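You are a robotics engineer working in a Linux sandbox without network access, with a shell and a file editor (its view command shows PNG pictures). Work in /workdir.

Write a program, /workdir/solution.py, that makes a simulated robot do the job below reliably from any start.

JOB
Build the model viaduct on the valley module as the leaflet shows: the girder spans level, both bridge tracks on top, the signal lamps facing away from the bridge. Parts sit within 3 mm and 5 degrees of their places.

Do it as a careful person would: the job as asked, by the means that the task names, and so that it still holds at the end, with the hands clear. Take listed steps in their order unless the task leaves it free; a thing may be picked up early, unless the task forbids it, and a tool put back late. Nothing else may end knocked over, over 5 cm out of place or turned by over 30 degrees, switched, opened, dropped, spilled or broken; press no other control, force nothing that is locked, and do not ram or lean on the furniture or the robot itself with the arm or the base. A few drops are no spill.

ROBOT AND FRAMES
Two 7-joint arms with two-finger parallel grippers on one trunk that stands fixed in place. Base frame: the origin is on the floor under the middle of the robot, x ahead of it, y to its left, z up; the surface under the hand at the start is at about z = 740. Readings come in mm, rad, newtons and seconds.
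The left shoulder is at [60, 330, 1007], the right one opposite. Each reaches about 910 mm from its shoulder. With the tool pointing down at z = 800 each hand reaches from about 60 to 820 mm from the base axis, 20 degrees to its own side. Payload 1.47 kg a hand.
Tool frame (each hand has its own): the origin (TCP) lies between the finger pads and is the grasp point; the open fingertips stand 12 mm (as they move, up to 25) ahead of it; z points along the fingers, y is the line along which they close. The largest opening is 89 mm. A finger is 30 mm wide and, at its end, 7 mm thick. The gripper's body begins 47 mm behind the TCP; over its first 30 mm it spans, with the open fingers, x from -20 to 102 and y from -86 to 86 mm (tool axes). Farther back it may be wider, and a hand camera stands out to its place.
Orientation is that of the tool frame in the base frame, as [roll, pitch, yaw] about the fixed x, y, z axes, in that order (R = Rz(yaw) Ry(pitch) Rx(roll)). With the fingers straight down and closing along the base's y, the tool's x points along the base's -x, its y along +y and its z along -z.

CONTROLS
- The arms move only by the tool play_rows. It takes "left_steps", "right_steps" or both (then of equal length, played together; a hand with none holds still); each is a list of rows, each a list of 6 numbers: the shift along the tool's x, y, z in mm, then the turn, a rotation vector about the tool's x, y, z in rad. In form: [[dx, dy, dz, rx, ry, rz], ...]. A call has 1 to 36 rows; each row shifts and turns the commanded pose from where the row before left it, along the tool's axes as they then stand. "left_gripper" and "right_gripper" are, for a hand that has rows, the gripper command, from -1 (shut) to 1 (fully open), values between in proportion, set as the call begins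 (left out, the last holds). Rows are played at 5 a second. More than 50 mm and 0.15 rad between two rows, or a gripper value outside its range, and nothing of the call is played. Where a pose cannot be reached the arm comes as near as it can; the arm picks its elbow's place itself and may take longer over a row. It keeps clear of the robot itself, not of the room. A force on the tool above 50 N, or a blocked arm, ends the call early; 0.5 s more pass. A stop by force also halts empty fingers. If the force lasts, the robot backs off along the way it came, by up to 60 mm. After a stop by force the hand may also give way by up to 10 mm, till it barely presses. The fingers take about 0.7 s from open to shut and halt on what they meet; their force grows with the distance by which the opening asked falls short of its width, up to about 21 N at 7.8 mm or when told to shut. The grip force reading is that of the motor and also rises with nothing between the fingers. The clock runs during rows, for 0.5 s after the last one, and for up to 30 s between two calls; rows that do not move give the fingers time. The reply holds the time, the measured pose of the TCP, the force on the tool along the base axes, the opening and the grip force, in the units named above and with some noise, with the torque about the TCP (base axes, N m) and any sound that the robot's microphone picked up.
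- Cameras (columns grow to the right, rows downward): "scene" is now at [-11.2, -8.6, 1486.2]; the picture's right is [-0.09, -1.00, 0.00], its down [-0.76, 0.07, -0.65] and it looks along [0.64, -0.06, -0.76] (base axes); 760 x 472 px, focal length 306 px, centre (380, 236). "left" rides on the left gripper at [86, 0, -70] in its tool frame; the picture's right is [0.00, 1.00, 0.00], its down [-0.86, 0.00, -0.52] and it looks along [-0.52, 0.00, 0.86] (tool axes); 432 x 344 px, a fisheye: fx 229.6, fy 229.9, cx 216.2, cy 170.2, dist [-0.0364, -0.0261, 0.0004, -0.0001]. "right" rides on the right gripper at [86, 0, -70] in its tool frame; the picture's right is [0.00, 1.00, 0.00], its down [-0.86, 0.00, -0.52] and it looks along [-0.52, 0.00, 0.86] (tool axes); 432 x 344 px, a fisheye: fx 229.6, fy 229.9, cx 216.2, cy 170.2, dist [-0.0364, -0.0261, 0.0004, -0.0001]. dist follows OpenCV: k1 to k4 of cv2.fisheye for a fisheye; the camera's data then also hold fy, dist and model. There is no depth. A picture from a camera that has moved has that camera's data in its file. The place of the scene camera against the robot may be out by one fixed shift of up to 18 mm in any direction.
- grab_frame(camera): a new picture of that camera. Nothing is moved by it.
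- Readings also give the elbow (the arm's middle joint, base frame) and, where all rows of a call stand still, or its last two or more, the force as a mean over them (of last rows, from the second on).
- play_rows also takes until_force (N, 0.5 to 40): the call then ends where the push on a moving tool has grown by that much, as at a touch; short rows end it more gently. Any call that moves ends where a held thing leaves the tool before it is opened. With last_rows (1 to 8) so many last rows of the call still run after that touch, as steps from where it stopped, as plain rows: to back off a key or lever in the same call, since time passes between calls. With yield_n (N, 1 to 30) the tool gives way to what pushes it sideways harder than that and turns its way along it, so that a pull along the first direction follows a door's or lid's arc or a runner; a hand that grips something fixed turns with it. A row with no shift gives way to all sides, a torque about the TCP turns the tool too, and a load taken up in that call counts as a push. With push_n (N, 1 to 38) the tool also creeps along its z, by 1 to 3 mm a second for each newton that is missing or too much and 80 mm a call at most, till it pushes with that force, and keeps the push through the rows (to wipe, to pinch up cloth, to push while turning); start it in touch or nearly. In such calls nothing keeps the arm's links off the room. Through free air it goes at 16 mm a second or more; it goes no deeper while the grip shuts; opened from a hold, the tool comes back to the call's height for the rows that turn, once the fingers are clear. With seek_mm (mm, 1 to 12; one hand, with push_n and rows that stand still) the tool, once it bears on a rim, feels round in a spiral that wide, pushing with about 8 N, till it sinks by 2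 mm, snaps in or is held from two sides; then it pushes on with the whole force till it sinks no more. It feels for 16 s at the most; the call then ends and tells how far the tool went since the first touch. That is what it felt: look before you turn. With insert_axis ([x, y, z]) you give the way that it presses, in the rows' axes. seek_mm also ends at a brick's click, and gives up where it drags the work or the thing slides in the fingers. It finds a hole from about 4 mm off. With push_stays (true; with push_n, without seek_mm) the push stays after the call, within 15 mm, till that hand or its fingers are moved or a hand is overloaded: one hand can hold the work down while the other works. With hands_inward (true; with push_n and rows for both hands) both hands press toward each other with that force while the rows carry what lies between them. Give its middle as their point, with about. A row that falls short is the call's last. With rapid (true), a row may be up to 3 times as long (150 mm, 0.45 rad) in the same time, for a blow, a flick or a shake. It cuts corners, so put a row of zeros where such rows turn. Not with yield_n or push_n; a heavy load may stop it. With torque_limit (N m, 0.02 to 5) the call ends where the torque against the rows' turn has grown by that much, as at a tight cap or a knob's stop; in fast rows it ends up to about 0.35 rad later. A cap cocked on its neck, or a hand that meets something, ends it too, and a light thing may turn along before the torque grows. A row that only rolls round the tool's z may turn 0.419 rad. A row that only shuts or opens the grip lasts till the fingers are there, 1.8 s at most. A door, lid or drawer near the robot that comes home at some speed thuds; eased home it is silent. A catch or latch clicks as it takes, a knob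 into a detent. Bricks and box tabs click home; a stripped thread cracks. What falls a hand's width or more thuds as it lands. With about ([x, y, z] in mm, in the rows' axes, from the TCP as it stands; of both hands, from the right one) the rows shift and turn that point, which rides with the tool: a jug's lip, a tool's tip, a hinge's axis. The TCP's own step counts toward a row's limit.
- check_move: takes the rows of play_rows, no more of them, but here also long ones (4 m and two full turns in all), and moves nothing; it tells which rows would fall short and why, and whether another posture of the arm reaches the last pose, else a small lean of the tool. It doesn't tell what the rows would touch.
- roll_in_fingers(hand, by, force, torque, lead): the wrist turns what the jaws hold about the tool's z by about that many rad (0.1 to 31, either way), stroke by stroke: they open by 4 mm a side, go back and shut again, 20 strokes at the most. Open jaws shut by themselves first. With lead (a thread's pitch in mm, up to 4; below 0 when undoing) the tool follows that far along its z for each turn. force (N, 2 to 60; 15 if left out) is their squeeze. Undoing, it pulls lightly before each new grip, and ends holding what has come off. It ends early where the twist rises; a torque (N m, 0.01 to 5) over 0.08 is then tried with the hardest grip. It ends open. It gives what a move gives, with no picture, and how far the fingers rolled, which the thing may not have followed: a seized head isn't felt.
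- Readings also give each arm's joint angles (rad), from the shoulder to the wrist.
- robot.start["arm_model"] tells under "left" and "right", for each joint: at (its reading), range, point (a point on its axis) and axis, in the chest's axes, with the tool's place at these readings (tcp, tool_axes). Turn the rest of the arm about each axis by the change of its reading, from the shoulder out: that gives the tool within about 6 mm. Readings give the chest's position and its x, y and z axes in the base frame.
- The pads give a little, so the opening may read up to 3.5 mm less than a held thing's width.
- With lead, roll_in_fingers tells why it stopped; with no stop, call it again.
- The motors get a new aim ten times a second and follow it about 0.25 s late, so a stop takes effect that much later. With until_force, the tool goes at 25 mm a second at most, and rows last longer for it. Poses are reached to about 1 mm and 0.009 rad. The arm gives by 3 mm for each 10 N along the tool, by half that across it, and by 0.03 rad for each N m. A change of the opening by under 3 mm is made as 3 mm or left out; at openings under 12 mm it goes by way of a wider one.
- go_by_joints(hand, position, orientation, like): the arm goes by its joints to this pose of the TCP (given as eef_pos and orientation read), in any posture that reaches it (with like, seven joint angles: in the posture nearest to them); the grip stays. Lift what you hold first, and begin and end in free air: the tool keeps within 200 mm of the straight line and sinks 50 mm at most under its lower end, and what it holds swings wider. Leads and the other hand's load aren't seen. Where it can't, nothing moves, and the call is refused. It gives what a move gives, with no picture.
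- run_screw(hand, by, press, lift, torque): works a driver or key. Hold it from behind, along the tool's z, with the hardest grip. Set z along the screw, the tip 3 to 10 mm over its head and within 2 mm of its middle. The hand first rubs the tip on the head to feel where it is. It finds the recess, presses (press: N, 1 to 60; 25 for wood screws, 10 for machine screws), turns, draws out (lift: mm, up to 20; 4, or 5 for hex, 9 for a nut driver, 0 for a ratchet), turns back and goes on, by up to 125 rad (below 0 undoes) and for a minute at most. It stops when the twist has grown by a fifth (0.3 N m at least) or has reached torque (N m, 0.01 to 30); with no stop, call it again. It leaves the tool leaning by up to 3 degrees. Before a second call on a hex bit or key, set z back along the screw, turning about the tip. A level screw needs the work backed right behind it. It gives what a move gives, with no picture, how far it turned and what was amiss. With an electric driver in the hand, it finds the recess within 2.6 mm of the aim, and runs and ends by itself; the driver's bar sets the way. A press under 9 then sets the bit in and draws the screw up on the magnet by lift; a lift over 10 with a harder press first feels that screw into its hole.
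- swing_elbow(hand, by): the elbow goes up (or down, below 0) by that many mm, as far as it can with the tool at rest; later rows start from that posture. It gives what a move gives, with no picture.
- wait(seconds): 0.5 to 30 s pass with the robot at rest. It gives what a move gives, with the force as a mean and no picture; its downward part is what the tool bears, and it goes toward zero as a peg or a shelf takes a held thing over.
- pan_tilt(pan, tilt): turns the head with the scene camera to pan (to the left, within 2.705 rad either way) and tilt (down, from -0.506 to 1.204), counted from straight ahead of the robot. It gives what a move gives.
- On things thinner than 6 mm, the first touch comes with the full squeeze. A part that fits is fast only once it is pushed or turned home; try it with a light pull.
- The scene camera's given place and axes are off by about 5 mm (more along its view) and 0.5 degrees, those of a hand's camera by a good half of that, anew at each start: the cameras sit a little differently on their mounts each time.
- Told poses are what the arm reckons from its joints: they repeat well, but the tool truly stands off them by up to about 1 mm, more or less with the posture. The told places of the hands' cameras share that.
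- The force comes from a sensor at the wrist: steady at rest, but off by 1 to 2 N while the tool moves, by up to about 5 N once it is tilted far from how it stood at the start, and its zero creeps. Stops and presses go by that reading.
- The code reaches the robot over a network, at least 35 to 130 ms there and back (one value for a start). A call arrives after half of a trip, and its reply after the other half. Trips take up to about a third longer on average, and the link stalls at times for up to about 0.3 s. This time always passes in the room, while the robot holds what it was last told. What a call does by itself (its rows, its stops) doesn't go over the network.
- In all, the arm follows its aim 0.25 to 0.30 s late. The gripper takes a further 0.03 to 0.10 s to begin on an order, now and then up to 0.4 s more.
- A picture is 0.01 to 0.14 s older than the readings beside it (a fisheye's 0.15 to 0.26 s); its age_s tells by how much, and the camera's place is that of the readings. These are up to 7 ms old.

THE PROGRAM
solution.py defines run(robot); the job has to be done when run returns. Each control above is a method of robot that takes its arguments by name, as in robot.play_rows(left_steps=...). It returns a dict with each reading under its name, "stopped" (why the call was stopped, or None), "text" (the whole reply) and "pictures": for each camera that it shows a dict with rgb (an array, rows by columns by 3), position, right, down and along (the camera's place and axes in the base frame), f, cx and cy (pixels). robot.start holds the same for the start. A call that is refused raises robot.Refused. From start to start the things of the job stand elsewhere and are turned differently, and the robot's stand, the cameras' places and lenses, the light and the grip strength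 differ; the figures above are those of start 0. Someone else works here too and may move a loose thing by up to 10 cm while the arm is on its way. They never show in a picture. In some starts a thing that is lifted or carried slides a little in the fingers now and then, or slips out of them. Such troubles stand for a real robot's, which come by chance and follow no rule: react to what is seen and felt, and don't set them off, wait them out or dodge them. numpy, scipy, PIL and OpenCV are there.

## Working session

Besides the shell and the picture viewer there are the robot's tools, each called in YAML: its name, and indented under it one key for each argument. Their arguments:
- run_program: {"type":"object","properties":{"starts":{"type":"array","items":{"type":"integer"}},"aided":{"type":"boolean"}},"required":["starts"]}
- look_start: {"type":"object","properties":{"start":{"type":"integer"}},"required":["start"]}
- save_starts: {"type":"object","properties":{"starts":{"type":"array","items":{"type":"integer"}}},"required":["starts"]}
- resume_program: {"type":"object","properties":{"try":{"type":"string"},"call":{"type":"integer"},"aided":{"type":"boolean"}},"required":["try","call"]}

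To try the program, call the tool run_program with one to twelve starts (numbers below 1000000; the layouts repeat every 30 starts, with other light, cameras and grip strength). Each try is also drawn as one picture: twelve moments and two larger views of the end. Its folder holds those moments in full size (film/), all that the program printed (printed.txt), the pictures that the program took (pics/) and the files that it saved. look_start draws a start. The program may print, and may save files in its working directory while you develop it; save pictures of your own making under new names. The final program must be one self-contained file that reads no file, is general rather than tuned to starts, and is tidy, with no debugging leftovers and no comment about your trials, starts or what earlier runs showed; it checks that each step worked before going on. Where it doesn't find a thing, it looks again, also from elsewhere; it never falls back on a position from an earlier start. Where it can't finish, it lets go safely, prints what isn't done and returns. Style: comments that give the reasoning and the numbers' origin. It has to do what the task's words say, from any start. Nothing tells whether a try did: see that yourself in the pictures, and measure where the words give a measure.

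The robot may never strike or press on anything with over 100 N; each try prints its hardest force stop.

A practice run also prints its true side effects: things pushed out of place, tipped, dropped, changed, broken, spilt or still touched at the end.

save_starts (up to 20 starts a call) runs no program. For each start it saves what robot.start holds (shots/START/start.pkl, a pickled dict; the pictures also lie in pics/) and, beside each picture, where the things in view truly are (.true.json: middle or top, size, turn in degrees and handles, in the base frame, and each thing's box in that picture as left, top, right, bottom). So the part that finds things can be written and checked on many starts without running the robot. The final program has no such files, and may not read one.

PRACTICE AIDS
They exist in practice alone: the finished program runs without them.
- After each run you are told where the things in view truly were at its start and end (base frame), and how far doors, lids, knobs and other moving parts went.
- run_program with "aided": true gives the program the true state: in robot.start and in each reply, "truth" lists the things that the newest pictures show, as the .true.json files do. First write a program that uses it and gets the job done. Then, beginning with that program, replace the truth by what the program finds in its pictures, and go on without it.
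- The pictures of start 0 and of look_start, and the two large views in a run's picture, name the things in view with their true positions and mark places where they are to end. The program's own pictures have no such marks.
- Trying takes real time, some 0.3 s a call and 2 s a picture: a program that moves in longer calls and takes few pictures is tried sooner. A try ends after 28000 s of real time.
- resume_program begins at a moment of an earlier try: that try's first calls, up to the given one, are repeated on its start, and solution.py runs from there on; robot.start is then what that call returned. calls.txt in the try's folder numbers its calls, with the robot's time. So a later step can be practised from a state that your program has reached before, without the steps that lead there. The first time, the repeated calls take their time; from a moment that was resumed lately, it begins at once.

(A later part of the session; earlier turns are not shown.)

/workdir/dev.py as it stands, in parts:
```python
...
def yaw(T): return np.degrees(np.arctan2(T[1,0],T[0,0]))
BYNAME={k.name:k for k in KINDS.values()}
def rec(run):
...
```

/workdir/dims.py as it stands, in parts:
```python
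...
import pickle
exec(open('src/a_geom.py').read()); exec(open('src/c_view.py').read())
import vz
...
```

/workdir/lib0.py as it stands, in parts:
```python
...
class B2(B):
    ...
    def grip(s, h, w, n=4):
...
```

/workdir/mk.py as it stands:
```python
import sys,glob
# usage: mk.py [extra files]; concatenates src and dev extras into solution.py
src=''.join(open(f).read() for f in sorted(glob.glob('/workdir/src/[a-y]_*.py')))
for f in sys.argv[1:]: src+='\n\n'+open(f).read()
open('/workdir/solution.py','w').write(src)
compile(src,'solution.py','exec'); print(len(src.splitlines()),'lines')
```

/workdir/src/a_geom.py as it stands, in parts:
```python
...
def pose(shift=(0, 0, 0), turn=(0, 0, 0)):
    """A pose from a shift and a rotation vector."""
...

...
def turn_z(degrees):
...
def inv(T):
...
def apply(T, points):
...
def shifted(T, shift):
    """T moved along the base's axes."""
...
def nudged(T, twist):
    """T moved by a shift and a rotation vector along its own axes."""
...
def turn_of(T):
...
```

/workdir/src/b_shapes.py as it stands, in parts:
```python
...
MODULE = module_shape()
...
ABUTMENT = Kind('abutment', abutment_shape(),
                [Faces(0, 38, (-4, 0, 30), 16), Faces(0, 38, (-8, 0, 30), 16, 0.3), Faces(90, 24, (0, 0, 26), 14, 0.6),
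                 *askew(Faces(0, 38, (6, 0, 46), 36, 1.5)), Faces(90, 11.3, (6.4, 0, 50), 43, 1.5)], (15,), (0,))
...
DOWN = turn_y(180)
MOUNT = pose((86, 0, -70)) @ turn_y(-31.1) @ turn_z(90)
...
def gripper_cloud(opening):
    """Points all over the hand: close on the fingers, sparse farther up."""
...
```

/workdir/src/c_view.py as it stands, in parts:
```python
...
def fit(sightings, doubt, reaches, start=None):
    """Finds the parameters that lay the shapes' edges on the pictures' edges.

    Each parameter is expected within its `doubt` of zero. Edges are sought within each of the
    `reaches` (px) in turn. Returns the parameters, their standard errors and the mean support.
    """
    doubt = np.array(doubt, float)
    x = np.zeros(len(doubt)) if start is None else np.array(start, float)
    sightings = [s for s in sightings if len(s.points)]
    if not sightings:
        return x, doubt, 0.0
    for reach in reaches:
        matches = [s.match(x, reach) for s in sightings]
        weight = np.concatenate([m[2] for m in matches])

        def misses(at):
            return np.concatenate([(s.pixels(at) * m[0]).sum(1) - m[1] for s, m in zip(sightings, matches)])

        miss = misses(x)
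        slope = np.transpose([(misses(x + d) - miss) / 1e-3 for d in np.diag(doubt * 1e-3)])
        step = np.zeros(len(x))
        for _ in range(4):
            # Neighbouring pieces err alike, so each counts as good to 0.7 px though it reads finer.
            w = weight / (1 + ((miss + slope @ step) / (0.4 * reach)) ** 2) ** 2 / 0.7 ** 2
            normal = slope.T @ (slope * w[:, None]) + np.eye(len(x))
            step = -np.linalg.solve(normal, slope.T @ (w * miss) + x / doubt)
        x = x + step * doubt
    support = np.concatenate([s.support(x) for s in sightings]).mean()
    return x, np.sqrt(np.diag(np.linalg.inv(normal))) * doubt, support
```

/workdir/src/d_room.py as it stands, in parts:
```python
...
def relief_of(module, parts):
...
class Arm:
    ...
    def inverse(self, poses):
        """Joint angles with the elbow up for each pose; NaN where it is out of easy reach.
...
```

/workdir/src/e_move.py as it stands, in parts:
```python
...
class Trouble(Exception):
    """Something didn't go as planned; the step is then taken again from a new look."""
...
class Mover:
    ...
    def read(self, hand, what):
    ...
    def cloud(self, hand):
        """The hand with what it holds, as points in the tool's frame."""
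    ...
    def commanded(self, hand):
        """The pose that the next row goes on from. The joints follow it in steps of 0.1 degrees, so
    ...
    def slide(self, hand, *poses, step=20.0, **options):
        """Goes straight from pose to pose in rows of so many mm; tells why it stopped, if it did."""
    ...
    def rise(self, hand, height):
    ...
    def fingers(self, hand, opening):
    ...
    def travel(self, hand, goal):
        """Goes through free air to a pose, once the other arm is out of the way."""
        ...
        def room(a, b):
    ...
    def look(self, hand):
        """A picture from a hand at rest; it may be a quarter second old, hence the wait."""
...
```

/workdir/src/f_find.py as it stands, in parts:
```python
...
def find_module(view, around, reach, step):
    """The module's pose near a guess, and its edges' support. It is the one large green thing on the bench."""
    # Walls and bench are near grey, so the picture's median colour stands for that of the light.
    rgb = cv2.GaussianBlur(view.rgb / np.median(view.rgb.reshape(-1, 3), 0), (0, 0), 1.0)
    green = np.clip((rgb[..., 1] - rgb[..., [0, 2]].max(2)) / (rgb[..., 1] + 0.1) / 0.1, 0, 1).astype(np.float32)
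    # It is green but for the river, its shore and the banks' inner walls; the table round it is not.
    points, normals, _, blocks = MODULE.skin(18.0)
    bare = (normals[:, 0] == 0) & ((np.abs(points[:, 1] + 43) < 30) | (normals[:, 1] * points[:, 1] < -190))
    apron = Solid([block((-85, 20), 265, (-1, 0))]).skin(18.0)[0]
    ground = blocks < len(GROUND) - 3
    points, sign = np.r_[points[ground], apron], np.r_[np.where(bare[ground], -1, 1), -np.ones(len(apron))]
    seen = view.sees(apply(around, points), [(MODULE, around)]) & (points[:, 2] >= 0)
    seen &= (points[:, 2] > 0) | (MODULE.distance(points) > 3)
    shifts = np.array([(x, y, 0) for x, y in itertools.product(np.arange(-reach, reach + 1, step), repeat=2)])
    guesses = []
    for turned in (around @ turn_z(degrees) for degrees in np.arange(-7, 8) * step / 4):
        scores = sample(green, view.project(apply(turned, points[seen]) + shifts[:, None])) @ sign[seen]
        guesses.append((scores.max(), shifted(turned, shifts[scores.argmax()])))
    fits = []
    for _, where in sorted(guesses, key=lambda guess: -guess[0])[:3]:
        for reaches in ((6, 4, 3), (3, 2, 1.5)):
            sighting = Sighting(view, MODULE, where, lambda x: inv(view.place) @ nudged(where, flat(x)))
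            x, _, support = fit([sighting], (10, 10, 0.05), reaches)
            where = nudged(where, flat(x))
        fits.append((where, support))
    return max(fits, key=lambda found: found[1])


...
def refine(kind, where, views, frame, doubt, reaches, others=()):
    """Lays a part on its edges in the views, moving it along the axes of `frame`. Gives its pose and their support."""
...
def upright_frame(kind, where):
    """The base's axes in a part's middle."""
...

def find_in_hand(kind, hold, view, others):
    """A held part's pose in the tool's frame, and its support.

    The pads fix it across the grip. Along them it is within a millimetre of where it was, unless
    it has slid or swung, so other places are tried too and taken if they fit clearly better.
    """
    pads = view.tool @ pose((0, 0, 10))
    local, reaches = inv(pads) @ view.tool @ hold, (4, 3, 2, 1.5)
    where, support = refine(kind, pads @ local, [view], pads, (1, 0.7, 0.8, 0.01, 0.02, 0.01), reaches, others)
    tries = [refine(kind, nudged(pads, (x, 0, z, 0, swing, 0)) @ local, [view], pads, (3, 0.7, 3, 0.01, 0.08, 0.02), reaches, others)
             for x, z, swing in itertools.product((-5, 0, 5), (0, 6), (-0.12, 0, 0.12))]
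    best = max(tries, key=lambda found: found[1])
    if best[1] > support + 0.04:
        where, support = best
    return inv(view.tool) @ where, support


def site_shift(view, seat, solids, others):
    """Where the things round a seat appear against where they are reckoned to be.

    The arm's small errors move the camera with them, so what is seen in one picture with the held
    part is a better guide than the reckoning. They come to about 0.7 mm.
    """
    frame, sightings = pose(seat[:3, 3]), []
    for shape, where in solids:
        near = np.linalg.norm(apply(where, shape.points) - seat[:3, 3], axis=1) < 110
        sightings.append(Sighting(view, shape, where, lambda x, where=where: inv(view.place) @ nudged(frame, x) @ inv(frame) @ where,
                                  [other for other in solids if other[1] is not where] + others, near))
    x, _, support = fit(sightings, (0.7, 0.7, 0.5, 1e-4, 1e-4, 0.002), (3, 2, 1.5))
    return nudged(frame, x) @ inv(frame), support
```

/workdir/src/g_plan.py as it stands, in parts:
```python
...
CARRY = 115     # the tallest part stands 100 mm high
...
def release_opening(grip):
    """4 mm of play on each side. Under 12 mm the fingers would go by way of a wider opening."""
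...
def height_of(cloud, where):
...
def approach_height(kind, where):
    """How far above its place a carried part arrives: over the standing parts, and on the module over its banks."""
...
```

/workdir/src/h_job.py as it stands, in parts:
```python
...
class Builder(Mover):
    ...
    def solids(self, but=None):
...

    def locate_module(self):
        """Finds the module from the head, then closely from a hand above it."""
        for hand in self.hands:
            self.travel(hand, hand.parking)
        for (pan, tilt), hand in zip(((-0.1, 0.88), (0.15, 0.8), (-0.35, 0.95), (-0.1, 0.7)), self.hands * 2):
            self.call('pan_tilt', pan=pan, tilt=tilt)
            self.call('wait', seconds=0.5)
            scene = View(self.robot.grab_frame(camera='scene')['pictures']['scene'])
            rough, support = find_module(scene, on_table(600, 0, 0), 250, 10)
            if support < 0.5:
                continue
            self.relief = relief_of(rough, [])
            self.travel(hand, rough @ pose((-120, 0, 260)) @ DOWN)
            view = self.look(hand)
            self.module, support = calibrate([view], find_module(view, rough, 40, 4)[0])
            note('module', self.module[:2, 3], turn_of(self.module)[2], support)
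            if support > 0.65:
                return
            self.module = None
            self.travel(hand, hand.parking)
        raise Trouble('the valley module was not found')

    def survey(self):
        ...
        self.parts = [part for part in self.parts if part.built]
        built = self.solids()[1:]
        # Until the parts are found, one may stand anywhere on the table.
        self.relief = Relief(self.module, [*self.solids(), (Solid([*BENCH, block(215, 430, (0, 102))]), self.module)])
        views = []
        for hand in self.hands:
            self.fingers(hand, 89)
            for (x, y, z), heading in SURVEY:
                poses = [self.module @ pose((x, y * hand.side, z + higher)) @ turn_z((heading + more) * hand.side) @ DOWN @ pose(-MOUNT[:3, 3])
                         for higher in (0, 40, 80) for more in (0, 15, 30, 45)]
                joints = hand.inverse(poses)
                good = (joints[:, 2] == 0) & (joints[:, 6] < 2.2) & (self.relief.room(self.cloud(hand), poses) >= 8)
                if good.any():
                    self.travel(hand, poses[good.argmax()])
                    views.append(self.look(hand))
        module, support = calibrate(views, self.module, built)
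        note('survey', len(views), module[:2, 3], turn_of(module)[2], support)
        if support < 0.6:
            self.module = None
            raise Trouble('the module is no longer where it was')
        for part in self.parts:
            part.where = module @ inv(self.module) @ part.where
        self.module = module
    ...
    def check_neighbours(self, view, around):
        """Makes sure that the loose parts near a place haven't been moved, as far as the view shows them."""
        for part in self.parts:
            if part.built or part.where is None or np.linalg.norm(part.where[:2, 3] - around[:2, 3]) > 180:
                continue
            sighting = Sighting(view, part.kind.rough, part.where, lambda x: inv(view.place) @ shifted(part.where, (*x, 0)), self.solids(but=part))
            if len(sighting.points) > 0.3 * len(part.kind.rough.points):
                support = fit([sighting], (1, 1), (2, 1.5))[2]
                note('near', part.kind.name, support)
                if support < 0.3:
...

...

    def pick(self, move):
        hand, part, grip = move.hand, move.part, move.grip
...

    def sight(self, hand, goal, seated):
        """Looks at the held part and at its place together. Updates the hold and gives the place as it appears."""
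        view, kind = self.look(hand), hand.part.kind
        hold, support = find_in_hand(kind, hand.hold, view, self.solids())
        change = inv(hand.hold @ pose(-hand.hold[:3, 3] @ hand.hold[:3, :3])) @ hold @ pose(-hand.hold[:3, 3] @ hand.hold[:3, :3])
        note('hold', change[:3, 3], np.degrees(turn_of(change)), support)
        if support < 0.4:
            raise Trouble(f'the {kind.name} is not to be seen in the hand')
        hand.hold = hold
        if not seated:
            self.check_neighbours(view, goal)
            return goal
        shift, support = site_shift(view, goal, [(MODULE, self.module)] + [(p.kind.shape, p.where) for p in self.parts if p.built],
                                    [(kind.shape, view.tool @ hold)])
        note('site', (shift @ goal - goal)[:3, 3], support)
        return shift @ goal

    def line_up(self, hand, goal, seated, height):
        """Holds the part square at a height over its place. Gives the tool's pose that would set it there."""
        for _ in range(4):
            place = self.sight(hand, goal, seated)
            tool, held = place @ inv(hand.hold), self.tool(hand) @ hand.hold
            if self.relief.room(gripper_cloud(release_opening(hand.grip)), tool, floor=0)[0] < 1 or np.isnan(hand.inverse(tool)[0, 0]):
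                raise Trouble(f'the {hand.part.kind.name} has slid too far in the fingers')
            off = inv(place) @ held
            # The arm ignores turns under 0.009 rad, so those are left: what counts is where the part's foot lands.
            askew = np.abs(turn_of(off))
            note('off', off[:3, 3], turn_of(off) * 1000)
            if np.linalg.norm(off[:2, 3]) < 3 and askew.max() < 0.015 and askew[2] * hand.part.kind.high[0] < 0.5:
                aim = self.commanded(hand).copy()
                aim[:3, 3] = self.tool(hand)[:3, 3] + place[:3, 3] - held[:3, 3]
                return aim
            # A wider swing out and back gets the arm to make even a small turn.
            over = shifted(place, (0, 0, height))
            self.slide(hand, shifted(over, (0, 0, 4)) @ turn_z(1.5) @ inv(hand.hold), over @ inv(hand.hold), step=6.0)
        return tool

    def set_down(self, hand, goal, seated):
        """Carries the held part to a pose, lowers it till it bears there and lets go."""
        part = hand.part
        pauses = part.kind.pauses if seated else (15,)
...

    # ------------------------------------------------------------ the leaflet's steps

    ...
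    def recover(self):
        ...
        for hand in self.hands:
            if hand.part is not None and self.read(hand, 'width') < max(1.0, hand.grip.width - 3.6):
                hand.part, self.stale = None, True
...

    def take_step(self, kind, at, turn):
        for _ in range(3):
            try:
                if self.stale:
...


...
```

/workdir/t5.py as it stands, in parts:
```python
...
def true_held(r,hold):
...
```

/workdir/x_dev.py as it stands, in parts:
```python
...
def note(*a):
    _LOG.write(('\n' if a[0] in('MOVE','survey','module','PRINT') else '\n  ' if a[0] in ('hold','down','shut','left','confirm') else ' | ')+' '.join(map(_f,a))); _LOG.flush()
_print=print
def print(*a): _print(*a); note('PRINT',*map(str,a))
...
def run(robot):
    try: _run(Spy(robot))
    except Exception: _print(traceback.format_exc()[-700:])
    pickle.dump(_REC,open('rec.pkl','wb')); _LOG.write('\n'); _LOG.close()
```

```bash
cd /workdir && python3 - <<'E'
s=open('src/c_view.py').read()
s=s.replace('''    support = np.concatenate([s.support(x) for s in sightings]).mean()
    return x, np.sqrt(np.diag(np.linalg.inv(normal))) * doubt, support''','''    # A few pieces fit anywhere by chance, so ten that tell nothing are counted in.
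    return x, np.concatenate([s.support(x) for s in sightings] + [np.full(10, 0.5)]).mean()''')
s=s.replace("return x, doubt, 0.0","return x, 0.5").replace("Returns the parameters, their standard errors and the mean support.","Returns the parameters and the mean support.")
open('src/c_view.py','w').write(s)
s=open('src/f_find.py').read()
s=s.replace("x, _, support = fit","x, support = fit")
a=s.index('def find_in_hand'); b=s.index('def site_shift')
s=s[:a]+'''def find_in_hand(kind, hold, view, others):
    """A held part's pose in the tool's frame, its support, and whether it has plainly slid from `hold`.

    The pads fix it across the grip, but it may slide and swing along them. Courses of stone and
    rows of sleepers fit a wrong place nearly as well, so a far one has to fit much better to be taken.
    """
    pads = view.tool @ pose((0, 0, 10))
    local, reaches = inv(pads) @ view.tool @ hold, (4, 3, 2, 1.5)
    where, support = refine(kind, pads @ local, [view], pads, (1, 0.7, 0.4, 0.01, 0.01, 0.01), reaches, others)
    tries = [refine(kind, nudged(pads, (x, 0, z, 0, swing, 0)) @ local, [view], pads, (2, 0.7, 2, 0.01, 0.05, 0.02), reaches, others)
             for x, z, swing in itertools.product((-5, 0, 5), (0, 6), (-0.12, 0, 0.12))]
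    best = max(tries, key=lambda found: found[1])
    note('alt', best[1], (inv(where) @ best[0])[:3, 3])
    if best[1] > support + 0.12:
        return inv(view.tool) @ best[0], best[1], True
    return inv(view.tool) @ where, support, False


'''+s[b:]
open('src/f_find.py','w').write(s)

s=open('src/h_job.py').read()
s=s.replace("(1, 1), (2, 1.5))[2]","(1, 1), (2, 1.5))[1]")
s=s.replace('''            self.travel(hand, rough @ pose((-120, 0, 260)) @ DOWN)
''','''            self.travel(hand, self.viewpoint(hand, rough @ pose((-206, 0, 330)), 0))
''')
s=s.replace('''    def locate_module(self):''','''    def viewpoint(self, hand, camera, heading):
        """A pose with the fingers down and the camera at a place, facing about the heading; None if there is none in easy reach."""
        poses = [camera @ pose((0, 0, higher)) @ turn_z(heading + more * hand.side) @ DOWN @ pose(-MOUNT[:3, 3])
                 for higher in (0, 40, 80) for more in (0, 15, -15, 30, -30, 45)]
        joints = hand.inverse(poses)
        good = (joints[:, 2] == 0) & (joints[:, 6] < 2.2) & (self.relief.room(self.cloud(hand), poses) >= 8)
        return poses[good.argmax()] if good.any() else None

    def locate_module(self):''')
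a=s.index("                poses = [self.module @ pose((x, y * hand.side"); b=s.index("                    views.append(self.look(hand))")
s=s[:a]+'''                where = self.viewpoint(hand, self.module @ pose((x, y * hand.side, z)), heading * hand.side)
                if where is not None:
                    self.travel(hand, where)
'''+s[b:]
s=s.replace('''self.hands * 2):''','''self.hands[::-1] * 2):''')
s=s.replace('''            if support < 0.5:
                continue
            self.relief = relief_of(rough, [])
            self.travel(hand, self.viewpoint(hand, rough @ pose((-206, 0, 330)), 0))
''','''            self.relief = relief_of(rough, [])
            if support < 0.5 or (where := self.viewpoint(hand, rough @ pose((-206, 0, 330)), 0)) is None:
                continue
            self.travel(hand, where)
''')
a=s.index("    def sight("); b=s.index("    # ------------------------------------------------------------ the leaflet's steps")
s=s[:a]+'''    def sight(self, hand, goal, seated):
        """Looks at the held part and at its place in one picture. Gives the hold and the place as they appear."""
        view, kind = self.look(hand), hand.part.kind
        hold, support, slid = find_in_hand(kind, hand.hold, view, self.solids())
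        note('hold', (inv(hand.hold) @ hold)[:3, 3], np.degrees(turn_of(inv(hand.hold) @ hold)), support, 'SLID' * slid)
        if slid:
            hand.hold = hold
        if not seated:
            self.check_neighbours(view, goal)
            return hold, goal
        shift, support = site_shift(view, goal, [(MODULE, self.module)] + [(p.kind.shape, p.where) for p in self.parts if p.built],
                                    [(kind.shape, view.tool @ hold)])
        note('site', (shift @ goal - goal)[:3, 3], support)
        return hold, shift @ goal

    def line_up(self, hand, goal, seated, height):
        """Holds the part square at a height over its place. Gives the tool's pose that would set it there."""
        for _ in range(3):
            hold, place = self.sight(hand, goal, seated)
            tool, held = place @ inv(hold), self.tool(hand) @ hold
            if self.relief.room(gripper_cloud(release_opening(hand.grip)), tool)[0] < 0 or np.isnan(hand.inverse(tool)[0, 0]):
                raise Trouble(f'the {hand.part.kind.name} has slid too far in the fingers')
            off = inv(place) @ held
            # The arm ignores turns under 0.009 rad, so small ones are left: what counts is where the part's foot lands.
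            askew = np.abs(turn_of(off))
            note('off', off[:3, 3], turn_of(off) * 1000)
            if np.linalg.norm(off[:2, 3]) < 4 and askew.max() < 0.02 and askew[2] * hand.part.kind.high[0] < 0.5:
                tool[:3, :3], tool[:3, 3] = self.commanded(hand)[:3, :3], self.tool(hand)[:3, 3] + place[:3, 3] - held[:3, 3]
                break
            # A wider swing out and back gets the arm to make even a small turn.
            over = shifted(place, (0, 0, height))
            self.slide(hand, shifted(over, (0, 0, 3)) @ turn_z(1.2) @ inv(hold), over @ inv(hold), step=6.0)
        return tool

    def seat(self, hand, goal):
        """Lowers the held part into its seat from pause to pause. Where it catches, it tries again a little to the side."""
        kind = hand.part.kind
        heights = (approach_height(kind, goal), *kind.pauses, -1.5)
        self.travel(hand, shifted(goal @ inv(hand.hold), (0, 0, heights[0])))
        for upper, lower in zip(heights, heights[1:]):
            # The hand's camera judges worst along the pads, so most tries go that way.
            for along, across in ((0, 0), (1, 0), (-1, 0), (0, 0.9), (0, -0.9), (2.2, 0), (-2.2, 0), (0, 0)):
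                tool = self.line_up(hand, goal, True, upper)
                aside = across * tool[:3, 1] + along * np.cross(tool[:3, 1], (0, 0, 1))
                stopped = self.lower(hand, shifted(tool, aside + (0, 0, lower)), step=1.2 if upper < 32 else 4.0, until_force=8)
                above = self.tool(hand)[2, 3] - tool[2, 3]
                note('down', lower, (self.tool(hand) - tool)[:3, 3], bool(stopped), self.read(hand, 'wrist_force'), self.read(hand, 'moment') * 1000)
                if not self.holds(hand):
                    raise Trouble(f'the {kind.name} slipped out of the fingers')
                # A part that has caught stands at least 4.7 mm high, the depth of a track's keel.
                if not stopped or above < 3.2:
                    break
                self.rise(hand, max(3, upper - above))
            else:
                raise Trouble(f'the {kind.name} does not go in')

    def stand(self, hand, goal):
        """Lowers the held part till it bears on the table."""
        self.travel(hand, shifted(goal @ inv(hand.hold), (0, 0, CARRY)))
        tool = self.line_up(hand, goal, False, CARRY)
        if not self.lower(hand, shifted(tool, (0, 0, 12)), step=4.0, until_force=5):
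            self.lower(hand, shifted(tool, (0, 0, -2)), step=1.2, until_force=5)
        note('down', (self.tool(hand) - tool)[:3, 3])

    def set_down(self, hand, goal, seated):
        """Brings the held part to its place, lets go and looks whether it stands there."""
        part = hand.part
        (self.seat if seated else self.stand)(hand, goal)
        self.fingers(hand, release_opening(hand.grip))
        hand.part, part.where, part.built = None, goal, seated
        self.rise(hand, 40)
        view = self.look(hand)
        where, support = refine(part.kind, goal, [view], upright_frame(part.kind, goal), (1.5, 1.5, 1.5, 0.02, 0.02, 0.02),
                                (4, 3, 2, 1.5), self.solids(but=part))
        note('left', (inv(goal) @ where)[:3, 3], np.degrees(turn_of(inv(goal) @ where)), support)
        self.rise(hand, max(5, CARRY - height_of(self.cloud(hand), self.tool(hand))))

'''+s[b:]
s=s.replace("if hand.part is not None and self.read(hand, 'width') < max(1.0, hand.grip.width - 3.6):","if hand.part is not None and not self.holds(hand):")
s=s.replace('''    def pick(self, move):''','''    def holds(self, hand):
        """The pads give, so the opening may read up to 3.5 mm under the part's width."""
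        return self.read(hand, 'width') > max(1.0, hand.grip.width - 3.6) and 'left the tool' not in (self.reading['stopped'] or '')

    def pick(self, move):''')
s=s.replace("for _ in range(3):\n            try","for _ in range(4):\n            try")
open('src/h_job.py','w').write(s)
s=open('x_dev.py').read()
s=s.replace("a[0] in ('hold','down','shut','left','confirm')","a[0] in ('alt','down','shut','left','confirm')")
s=s.replace("_print(traceback.format_exc()[-700:])","_print(traceback.format_exc()[-200:]); note('PRINT',traceback.format_exc())")
open('x_dev.py','w').write(s)
E
python3 mk.py x_dev.py
```

```text
1389 lines
```

run_program:
  starts: [2,3,5,6,7,8]
  aided: true

```text
start 2: the program ran to its end; ended at 755 s after 488 calls; force stops 0; side effects: none; picture: runs/017_start2/film.png
truly, at the start (base frame, mm): short stone pier middle [428.0, -466.0, 774.0], turned -35.0 degrees; tall stone pier middle [588.0, 137.0, 790.0], turned -80.0 degrees; medium stone pier middle [522.0, 159.0, 782.0], turned -149.0 degrees; stone abutment middle [387.0, 200.0, 770.0], turned 97.0 degrees; bridge track middle [374.0, -48.0, 745.0], turned -92.0 degrees; track signal middle [406.0, 117.0, 781.0], turned -164.0 degrees; stone abutment middle [373.0, -454.0, 770.0], turned -90.0 degrees; bridge track middle [395.0, -258.0, 745.0], turned -90.0 degrees; track signal middle [453.0, -282.0, 781.0], turned -172.0 degrees; girder span middle [660.0, 210.0, 750.0], turned 47.0 degrees; girder span middle [438.0, -32.0, 750.0], turned 70.0 degrees; girder span middle [449.0, -181.0, 750.0], turned -78.0 degrees; girder span middle [518.0, -450.0, 750.0], turned -35.0 degrees; valley module middle [547.0, -140.0, 808.0], turned -90.0 degrees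; green plug middle [378.0, -590.0, 746.0], turned -90.0 degrees; viaduct leaflet middle [682.0, -140.0, 885.0], turned -90.0 degrees
truly, at the end (base frame, mm): short stone pier middle [547.0, -52.0, 820.0], turned -90.0 degrees; tall stone pier middle [547.0, -140.0, 804.0], turned -90.0 degrees; medium stone pier middle [547.0, -228.0, 812.0], turned -90.0 degrees; stone abutment middle [547.0, 36.0, 842.0], turned 90.0 degrees; bridge track middle [374.0, -48.0, 745.0], turned -92.0 degrees; track signal middle [406.0, 117.0, 781.0], turned -164.0 degrees; stone abutment middle [547.0, -316.0, 842.0], turned -90.0 degrees; bridge track middle [395.0, -258.0, 745.0], turned -90.0 degrees; track signal middle [453.0, -282.0, 781.0], turned -172.0 degrees; girder span middle [547.0, -8.0, 858.0], turned 90.0 degrees; girder span middle [547.0, -96.0, 858.0], turned 90.0 degrees; girder span middle [547.0, -184.0, 858.0], turned -90.0 degrees; girder span middle [475.0, -381.0, 754.0], turned -41.0 degrees; wheelset middle [430.0, 406.0, 754.0], turned -90.0 degrees; wheelset middle [430.0, 361.0, 754.0], turned -90.0 degrees; green plug middle [378.0, -590.0, 746.0], turned -90.0 degrees
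girder span: the right arm stopped on its way: stopped (right hand): the held thing left the tool; the commanded pose is now the measured one
girder span: no girder span was found within reach
girder span: no girder span was found within reach
girder span: no girder span was found within reach

start 3: the program ran to its end; ended at 703 s after 484 calls; force stops 0; side effects: none; picture: runs/017_start3/film.png
truly, at the start (base frame, mm): short stone pier middle [600.0, -299.0, 774.0], turned 82.0 degrees; tall stone pier middle [594.0, 228.0, 790.0], turned 168.0 degrees; medium stone pier middle [726.0, 246.0, 782.0], turned 103.0 degrees; stone abutment middle [587.0, 303.0, 770.0], turned -90.0 degrees; bridge track middle [495.0, 48.0, 745.0], turned -90.0 degrees; track signal middle [518.0, 273.0, 781.0], turned -167.0 degrees; stone abutment middle [477.0, -361.0, 770.0], turned 83.0 degrees; bridge track middle [482.0, -169.0, 745.0], turned -89.0 degrees; track signal middle [551.0, -347.0, 781.0], turned 163.0 degrees; girder span middle [549.0, 147.0, 750.0], turned -92.0 degrees; girder span middle [554.0, 23.0, 750.0], turned -88.0 degrees; girder span middle [539.0, -100.0, 750.0], turned -87.0 degrees; girder span middle [699.0, -364.0, 750.0], turned 62.0 degrees; valley module middle [647.0, -40.0, 808.0], turned -90.0 degrees; green plug middle [478.0, -490.0, 746.0], turned -90.0 degrees; green lead middle [364.0, -519.0, 743.0]
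truly, at the end (base frame, mm): short stone pier middle [647.0, 47.0, 820.0], turned 90.0 degrees; tall stone pier middle [647.0, -41.0, 804.0], turned -90.0 degrees; medium stone pier middle [647.0, -129.0, 812.0], turned 90.0 degrees; stone abutment middle [647.0, 135.0, 842.0], turned 90.0 degrees; bridge track middle [647.0, 48.0, 868.0], turned -90.0 degrees; track signal middle [614.0, 169.0, 909.0], turned 90.0 degrees; stone abutment middle [647.0, -216.0, 842.0], turned -90.0 degrees; bridge track middle [648.0, -127.0, 870.0], turned -90.0 degrees; track signal middle [680.0, -249.0, 909.0], turned -89.0 degrees; girder span middle [647.0, 92.0, 858.0], turned -90.0 degrees; girder span middle [646.0, 4.0, 858.0], turned -90.0 degrees; girder span middle [647.0, -84.0, 858.0], turned -90.0 degrees; girder span middle [647.0, -172.0, 858.0], turned 90.0 degrees; green lead middle [364.0, -519.0, 743.0]; green plug middle [478.0, -490.0, 746.0], turned -90.0 degrees; green plug middle [478.0, -548.0, 746.0], turned -90.0 degrees
short pier: the short pier has been moved

start 5: the program ran to its end; ended at 612 s after 399 calls; force stops 0; side effects: none; picture: runs/017_start5/film.png
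truly, at the start (base frame, mm): short stone pier middle [674.0, -407.0, 774.0], turned 74.0 degrees; tall stone pier middle [506.0, 164.0, 790.0], turned -44.0 degrees; medium stone pier middle [813.0, 121.0, 782.0], turned 34.0 degrees; stone abutment middle [589.0, 171.0, 770.0], turned 146.0 degrees; bridge track middle [471.0, -27.0, 745.0], turned -87.0 degrees; track signal middle [520.0, 118.0, 781.0], turned 174.0 degrees; stone abutment middle [477.0, -432.0, 770.0], turned 164.0 degrees; bridge track middle [468.0, -266.0, 745.0], turned -93.0 degrees; track signal middle [529.0, -397.0, 781.0], turned -154.0 degrees; girder span middle [731.0, 228.0, 750.0], turned -99.0 degrees; girder span middle [547.0, -143.0, 750.0], turned -79.0 degrees; girder span middle [573.0, -468.0, 750.0], turned 67.0 degrees; girder span middle [550.0, -312.0, 750.0], turned -108.0 degrees; valley module middle [647.0, -140.0, 808.0], turned -90.0 degrees; wheelset middle [530.0, 274.0, 754.0], turned -90.0 degrees; wheelset middle [530.0, 318.0, 754.0], turned -90.0 degrees
truly, at the end (base frame, mm): short stone pier middle [647.0, -53.0, 820.0], turned 90.0 degrees; tall stone pier middle [647.0, -141.0, 804.0], turned -90.0 degrees; medium stone pier middle [505.0, 6.0, 756.0], turned -177.0 degrees; stone abutment middle [647.0, 36.0, 842.0], turned 90.0 degrees; bridge track middle [471.0, -27.0, 745.0], turned -87.0 degrees; track signal middle [520.0, 118.0, 781.0], turned 174.0 degrees; stone abutment middle [647.0, -317.0, 842.0], turned -90.0 degrees; bridge track middle [468.0, -266.0, 745.0], turned -93.0 degrees; track signal middle [529.0, -397.0, 781.0], turned -154.0 degrees; girder span middle [731.0, 228.0, 750.0], turned -99.0 degrees; girder span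 middle [547.0, -143.0, 750.0], turned -79.0 degrees; girder span middle [573.0, -468.0, 750.0], turned 67.0 degrees; girder span middle [550.0, -312.0, 750.0], turned -108.0 degrees; green lead middle [364.0, -619.0, 743.0]; green plug middle [478.0, -590.0, 746.0], turned -90.0 degrees; wheelset middle [530.0, 406.0, 754.0], turned -90.0 degrees
abutment: the abutment does not go in
medium pier: the medium pier has been moved
medium pier: no medium pier was found within reach
medium pier: no medium pier was found within reach

start 6: the program ran to its end; ended at 975 s after 633 calls; force stops 0; side effects: none; picture: runs/017_start6/film.png
truly, at the start (base frame, mm): short stone pier middle [646.0, -372.0, 774.0], turned -54.0 degrees; tall stone pier middle [517.0, 228.0, 790.0], turned 66.0 degrees; medium stone pier middle [766.0, 281.0, 782.0], turned -174.0 degrees; stone abutment middle [461.0, 196.0, 770.0], turned -174.0 degrees; bridge track middle [470.0, -1.0, 745.0], turned -85.0 degrees; track signal middle [562.0, 162.0, 781.0], turned 160.0 degrees; stone abutment middle [560.0, -337.0, 770.0], turned 140.0 degrees; bridge track middle [481.0, -197.0, 745.0], turned -99.0 degrees; track signal middle [571.0, -287.0, 781.0], turned -152.0 degrees; girder span middle [529.0, 77.0, 750.0], turned -95.0 degrees; girder span middle [545.0, -33.0, 750.0], turned -91.0 degrees; girder span middle [552.0, -166.0, 750.0], turned -105.0 degrees; girder span middle [526.0, -423.0, 750.0], turned -134.0 degrees; valley module middle [647.0, -90.0, 808.0], turned -90.0 degrees; wheelset middle [530.0, 324.0, 754.0], turned -90.0 degrees; viaduct leaflet middle [782.0, -90.0, 885.0], turned -90.0 degrees
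truly, at the end (base frame, mm): short stone pier middle [647.0, -2.0, 820.0], turned -90.0 degrees; tall stone pier middle [647.0, -90.0, 804.0], turned 90.0 degrees; medium stone pier middle [647.0, -147.0, 779.0], turned -90.0 degrees; stone abutment middle [647.0, 85.0, 842.0], turned 90.0 degrees; bridge track middle [647.0, -2.0, 868.0], turned -90.0 degrees; track signal middle [614.0, 119.0, 909.0], turned 90.0 degrees; stone abutment middle [647.0, -266.0, 842.0], turned -91.0 degrees; bridge track middle [647.0, -179.0, 861.0], turned -90.0 degrees; track signal middle [680.0, -299.0, 909.0], turned -90.0 degrees; girder span middle [647.0, 42.0, 858.0], turned 90.0 degrees; girder span middle [647.0, -46.0, 858.0], turned -90.0 degrees; girder span middle [648.0, -112.0, 815.0], turned 79.0 degrees; girder span middle [648.0, -219.0, 814.0], turned -90.0 degrees; green lead middle [364.0, -569.0, 743.0]; green plug middle [478.0, -540.0, 746.0], turned -90.0 degrees; wheelset middle [530.0, 456.0, 754.0], turned -90.0 degrees
abutment: the abutment has been moved
girder span: the girder span has been moved

start 7: the program ran to its end; ended at 782 s after 516 calls; force stops 0; side effects: none; picture: runs/017_start7/film.png
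truly, at the start (base frame, mm): short stone pier middle [627.0, -347.0, 774.0], turned -177.0 degrees; tall stone pier middle [574.0, 233.0, 790.0], turned -101.0 degrees; medium stone pier middle [562.0, 288.0, 782.0], turned 151.0 degrees; stone abutment middle [536.0, 182.0, 770.0], turned 96.0 degrees; bridge track middle [469.0, 52.0, 745.0], turned -87.0 degrees; track signal middle [480.0, 208.0, 781.0], turned 172.0 degrees; stone abutment middle [675.0, -425.0, 770.0], turned 120.0 degrees; bridge track middle [486.0, -144.0, 745.0], turned -90.0 degrees; track signal middle [484.0, -302.0, 781.0], turned 144.0 degrees; girder span middle [743.0, 341.0, 750.0], turned -127.0 degrees; girder span middle [547.0, 12.0, 750.0], turned -86.0 degrees; girder span middle [547.0, -140.0, 750.0], turned -97.0 degrees; girder span middle [551.0, -275.0, 750.0], turned -70.0 degrees; valley module middle [647.0, -40.0, 808.0], turned -90.0 degrees; viaduct leaflet middle [782.0, -40.0, 885.0], turned -90.0 degrees; wheelset middle [530.0, 375.0, 754.0], turned -90.0 degrees
truly, at the end (base frame, mm): short stone pier middle [647.0, 48.0, 820.0], turned 90.0 degrees; tall stone pier middle [647.0, -40.0, 804.0], turned -90.0 degrees; medium stone pier middle [647.0, -128.0, 812.0], turned 90.0 degrees; stone abutment middle [647.0, 136.0, 842.0], turned 90.0 degrees; bridge track middle [647.0, 49.0, 870.0], turned -90.0 degrees; track signal middle [614.0, 169.0, 909.0], turned 90.0 degrees; stone abutment middle [647.0, -216.0, 842.0], turned -90.0 degrees; bridge track middle [648.0, -128.0, 868.0], turned -90.0 degrees; track signal middle [592.0, -276.0, 781.0], turned -154.0 degrees; girder span middle [648.0, 92.0, 858.0], turned -90.0 degrees; girder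 span middle [647.0, 4.0, 858.0], turned -90.0 degrees; girder span middle [647.0, -83.0, 858.0], turned -90.0 degrees; girder span middle [647.0, -172.0, 858.0], turned -90.0 degrees; valley module middle [647.0, -40.0, 808.0], turned -90.0 degrees; viaduct leaflet middle [782.0, -40.0, 885.0], turned -90.0 degrees; green plug middle [478.0, -490.0, 746.0], turned -90.0 degrees
girder span: lifting the girder span: stopped in row 7 (right hand): the held thing left the tool; the commanded pose is now the measured one
                                                      ~~~~~~~~^^^^^^^^^^^
  File "solution.py", line 1362, in _f
    a=np.asarray(a,float)
ValueError: could not convert string to float: 'heard: thud'

start 8: the program ran to its end; ended at 749 s after 495 calls; force stops 0; side effects: none; picture: runs/017_start8/film.png
truly, at the start (base frame, mm): short stone pier middle [642.0, -318.0, 774.0], turned 44.0 degrees; tall stone pier middle [532.0, 300.0, 790.0], turned -159.0 degrees; medium stone pier middle [743.0, 241.0, 782.0], turned 4.0 degrees; stone abutment middle [728.0, 321.0, 770.0], turned -138.0 degrees; bridge track middle [492.0, 81.0, 745.0], turned -92.0 degrees; track signal middle [568.0, 238.0, 781.0], turned -171.0 degrees; stone abutment middle [495.0, -324.0, 770.0], turned -51.0 degrees; bridge track middle [484.0, -141.0, 745.0], turned -88.0 degrees; track signal middle [574.0, -325.0, 781.0], turned 166.0 degrees; girder span middle [554.0, 147.0, 750.0], turned -85.0 degrees; girder span middle [550.0, 18.0, 750.0], turned -89.0 degrees; girder span middle [542.0, -140.0, 750.0], turned -96.0 degrees; girder span middle [753.0, -355.0, 750.0], turned -43.0 degrees; valley module middle [647.0, -40.0, 808.0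], turned -90.0 degrees; green plug middle [478.0, -490.0, 746.0], turned -90.0 degrees; green lead middle [364.0, -519.0, 743.0]
truly, at the end (base frame, mm): short stone pier middle [647.0, 47.0, 820.0], turned 90.0 degrees; tall stone pier middle [647.0, -40.0, 804.0], turned -90.0 degrees; medium stone pier middle [647.0, -128.0, 812.0], turned -90.0 degrees; stone abutment middle [647.0, 136.0, 842.0], turned 90.0 degrees; bridge track middle [648.0, 48.0, 868.0], turned -90.0 degrees; track signal middle [614.0, 169.0, 909.0], turned 90.0 degrees; stone abutment middle [647.0, -216.0, 842.0], turned -90.0 degrees; bridge track middle [648.0, -128.0, 868.0], turned -90.0 degrees; track signal middle [680.0, -249.0, 909.0], turned -90.0 degrees; girder span middle [648.0, 92.0, 858.0], turned -90.0 degrees; girder span middle [647.0, 4.0, 858.0], turned -90.0 degrees; girder span middle [647.0, -84.0, 858.0], turned -90.0 degrees; girder span middle [648.0, -172.0, 858.0], turned -90.0 degrees; green lead middle [364.0, -519.0, 743.0]; green plug middle [478.0, -490.0, 746.0], turned -90.0 degrees; green plug middle [478.0, -548.0, 746.0], turned -90.0 degrees
medium pier: go_by_joints was refused: it found no way there; nothing moved
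girder span: the girder span has been moved
```

```bash
cd /workdir; cat > nt.py <<'E'
import sys,re
# compact view of a run's notes
for run in sys.argv[1:]:
    t=open(f'/workdir/runs/{run}/notes.txt').read(); print('==',run); line=[]
    for b in re.split(r'\n(?=MOVE|PRINT|survey|module)',t):
        h=b.split('\n')[0].split(' | ')[0]; n=re.findall(r'#(\d+)',b)
        if h.startswith('MOVE'):
            w=h.split(); d=re.findall(r'down (\S+) \[\S+ \S+ (\S+)\] (True|False)',b)
            bad=[f'{a}@{z}' for a,z,s in d if s=='True']
            cf=[float(x) for x in re.findall(r'confirm [a-z ]+\[.*?\] (\S+)',b)]; nr=[float(x) for x in re.findall(r'near [a-z ]+(\S+)',b)]
            hs=re.findall(r'hold \[(.*?)\] \[(.*?)\] (\S+) ?(SLID)?',b); lf=re.findall(r'left \[(.*?)\] \[(.*?)\] (\S+)',b)
            s=f"{w[1][:3]}{w[-6][0]}{float(w[-4]):.0f}/{float(w[-3]):.0f}{'' if w[-2]=='True' else 'T'}#{n[0] if n else ''}"
            if bad: s+=' stuck '+','.join(bad)
            if cf and min(cf)<0.6: s+=f' conf {cf}'
            if nr and min(nr)<0.5: s+=f' near {min(nr)}'
            if any(x[3] for x in hs): s+=' SLID'+str([x[0] for x in hs if x[3]])
            if hs and min(float(x[2]) for x in hs)<0.62: s+=f' hold {min(float(x[2]) for x in hs)}'
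            if lf and (float(lf[0][2])<0.66 or max(abs(float(v)) for v in (lf[0][0]+' '+lf[0][1]).split())>1.8): s+=f' LEFT{lf[0]}'
            line.append(s)
        elif h.startswith('PRINT call'): continue
        elif h.strip(): line.append('<'+h[:90].replace('PRINT ','')+('#'+n[0] if n else '')+'>')
    print('; '.join(line))
E
python3 nt.py 017_start{2,3,5,6,7,8}; grep -h "PRINT call" runs/017_*/notes.txt | cut -c1-150
```

```text
== 017_start2
<module [546.6 -140.9] -0.01 0.83#1>; <survey 20 [547.3 -139.8] -0.00 0.83>; abul38/0#21; abur38/30#26; shor38/0#31; tall38/10#36; medr24/0#40; girl28/0#45 hold 0.57; girl28/0#51; girr28/0#57; girr28/0#63; <girder span: the right arm stopped on its way: stopped (right hand): the held thing #65>; <survey 20 [547.2 -139.9] -0.00 0.81>; <girder span: no girder span was found within reach#85>; <survey 20 [547.3 -139.8] -0.00 0.82>; <girder span: no girder span was found within reach#105>; <survey 20 [547.2 -139.8] -0.00 0.82>; <girder span: no girder span was found within reach>
== 017_start3
<module [649.0 -46.4] -0.01 0.81#1>; <survey 20 [648.2 -40.3] 0.00 0.81>; abul38/0#21; abur38/0#26 stuck -1.50@7.8,-1.50@9.6 conf [0.74, 0.57] SLID['1.6 -0.0 1.8']; shor38/10#34 conf [0.7, 0.41]; <short pier: the short pier has been moved#36>; <survey 20 [648.2 -40.3] 0.00 0.81>; shor38/10#56; tall24/10#61 LEFT('-2.5 0.4 0.6', '0.2 1.7 -0.3', '0.78'); medl38/30#65; girl3/10#70; girl3/0#76; girr28/0#82; girr28/10#88 hold 0.59; bril31/0#94; brir31/0#99; sigl14/0#105 stuck -1.50@7.1; sigr14/0#111 hold 0.6 LEFT('2.3 0.5 0.8', '0.5 -1.0 0.4', '0.72')
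== 017_start5
<module [649.3 -142.7] 0.00 0.79#1>; <survey 20 [646.6 -140.5] 0.00 0.82>; abul38/0#21 stuck -1.50@7.2,-1.50@7.5,-1.50@7.4,-1.50@7.2,-1.50@7.4,-1.50@7.3,-1.50@7.1,-1.50@7.8 SLID['6.1 0.8 0.1']; <abutment: the abutment does not go in#33>; abul38/0#36 conf [0.59, 0.54]; abur38/0#41 LEFT('-0.8 -0.4 0.1', '-0.5 2.0 0.1', '0.77'); shor38/10#46; talr38/0#51; medl24/60T#55 LEFT('0.7 -2.7 -0.4', '-1.0 -0.2 -1.2', '0.55'); medr38/0#59 conf [0.43] near 0.44; <medium pier: the medium pier has been moved#60>; <survey 20 [646.6 -140.6] 0.00 0.80>; <medium pier: no medium pier was found within reach#80>; <survey 20 [646.7 -140.7] 0.00 0.79>; <medium pier: no medium pier was found within reach>
== 017_start6
<module [645.5 -89.7] -0.00 0.84#1>; <survey 20 [647.5 -90.3] -0.00 0.86>; abul38/0#21 stuck -1.50@6.0; abur24/20T#27; abur38/0#31 conf [0.47, 0.41] near 0.46; <abutment: the abutment has been moved#33>; <survey 20 [647.5 -90.2] -0.00 0.86>; abur38/0#53 LEFT('-1.6 -0.9 0.2', '-0.9 2.3 -0.7', '0.80'); shor38/10#58; talr38/10#63 stuck -1.50@6.6; medl38/45#68 SLID['-9.3 -0.3 -6.8'] LEFT('-0.8 -0.6 -0.3', '0.3 -0.5 -0.3', '0.40'); girl28/10#74; girr28/10#80 conf [0.86, 0.2]; <girder span: the girder span has been moved#82>; <survey 20 [647.6 -90.2] -0.00 0.82>; girr28/10#102 stuck -1.50@7.1,-1.50@7.0,-1.50@5.9,-1.50@6.0,-1.50@5.7,-1.50@6.7; girr28/10#114 LEFT('-0.2 0.6 -1.0', '-0.3 -0.2 1.0', '0.43'); girr28/0#120 LEFT('0.9 -0.1 -0.5', '0.0 0.1 -0.4', '0.37'); brir31/0#126; brir31/0#131 LEFT('0.4 0.4 -1.7', '-0.5 -2.5 -0.4', '0.65'); sigl14/10#136 stuck -1.50@6.1,-1.50@6.0,-1.50@5.2,-1.50@5.3,-1.50@7.4 hold 0.57; sigr14/20T#146; sigr14/0#150 hold 0.61
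== 017_start7
<module [645.8 -39.8] -0.00 0.85#1>; <survey 20 [647.0 -39.6] -0.00 0.87>; abul24/10T#21; abul38/0#25; abur38/10T#30; abur38/0#34; shor24/10#39; tall38/20#44; medl24/20#48; girl28/0#53; girr28/10#59; girr28/10#65; girr3/20T#71; girr28/0#75; <girder span: lifting the girder span: stopped in row 7 (right hand): the held thing #77>; <survey 20 [647.0 -39.5] -0.00 0.85>; girr28/0#97; bril31/0#103; brir31/0#108; sigl14/0#113; sigr14/0#118; <Traceback (most recent call last):>
== 017_start8
<module [645.5 -41.7] -0.00 0.86#1>; <survey 20 [646.7 -40.2] -0.00 0.86>; abul38/0#21; abur38/0#26; shor38/30#31; tall24/10#36 LEFT('1.9 -0.6 0.3', '0.0 -1.1 -0.0', '0.77'); medl24/20#40; <medium pier: go_by_joints was refused: it found no way there; nothing moved#42>; medl24/20#44; girl3/0#49; girl3/0#55; girr28/10#61; girr28/10#67 conf [0.85, 0.14]; <girder span: the girder span has been moved#69>; <survey 20 [646.6 -40.0] -0.00 0.84>; girr28/10#89; bril31/0#95; brir31/0#100; sigl14/10#106 stuck -1.50@5.8; sigr14/20#112
PRINT call 286 go_by_joints stopped (right hand): the held thing left the tool; the commanded pose is now the measured one
PRINT call 342 play_rows stopped in row 7 (right hand): the held thing left the tool; the commanded pose is now the measured 
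PRINT call 516 go_by_joints stopped (right hand): the held thing left the tool; the commanded pose is now the measured one
```

```bash
cd /workdir && python3 - <<'E'
exec(open('/workdir/t5.py').read().split("if __name__")[0])
# true changes of hold (against the pick geometry) and true moves of loose parts
for run in [f'017_start{s}' for s in (2,3,5,6,7,8)]:
    R=rec(run); h0=None; last=None
    for i,r in enumerate(R):
        if not r['held']: h0=None; continue
        if h0 is None: h0=r['hold']; last=np.zeros(3); lt=0
        t=true_held(r,h0); W=r['tool']@h0; k=BYNAME[r['held']]
        if not t: print(run,i,k.name,'not listed'); continue
        d=(np.array(t['centre'])-apply(W,k.middle))@W[:3,:3]-(0,0,.75*(k is ABUTMENT)); tl=t['tilt']-np.degrees(np.arccos(W[2,2].clip(-1,1)))
        if np.abs(d-last).max()>1.7 or abs(tl-lt)>1.7: print(run,i,k.name,r['opening'],d,'tilt',t['tilt'],round(tl,1),'yaw',round((t['yaw']-yaw(W)+90)%180-90,1)); last=d; lt=tl
E
```

```text
017_start2 47 girder span 28 [ 0.2  0.4 -3.9] tilt 0 -0.1 yaw 0.1
017_start3 23 abutment 38 [-2.7  1.1  0.9] tilt 0 -0.2 yaw -0.2
017_start3 62 tall pier 24 [ 1.4 -1.8 -0.4] tilt 1 1.0 yaw -0.2
017_start3 90 girder span 28 [1.7 0.8 0.4] tilt 0 -0.1 yaw -0.1
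017_start3 101 bridge track 31 [ 1.8  0.7 -1.4] tilt 1 0.8 yaw 0.8
017_start3 107 signal 14 [-1.9  0.9 -1.5] tilt 0 -0.1 yaw -0.2
017_start5 38 abutment 38 [ 2.9 -0.3 -2.2] tilt 3 2.8 yaw 0.2
017_start5 43 abutment 38 [-1.5  0.4 -1.9] tilt 1 0.8 yaw -0.2
017_start6 29 abutment 24 [0.  1.9 0.2] tilt 0 -0.1 yaw 0.2
017_start6 55 abutment 38 [ 0.3 -0.2 -2. ] tilt 2 1.9 yaw 0.2
017_start6 70 medium pier 38 [ 2.1 -0.8 -3.6] tilt 4 3.9 yaw 0.0
017_start8 102 bridge track 31 [-0.7  0.3 -1.7] tilt 0 -0.2 yaw 0.0
017_start8 109 signal 14 [-2.1  0.8  0.3] tilt 0 -0.2 yaw 1.0
```

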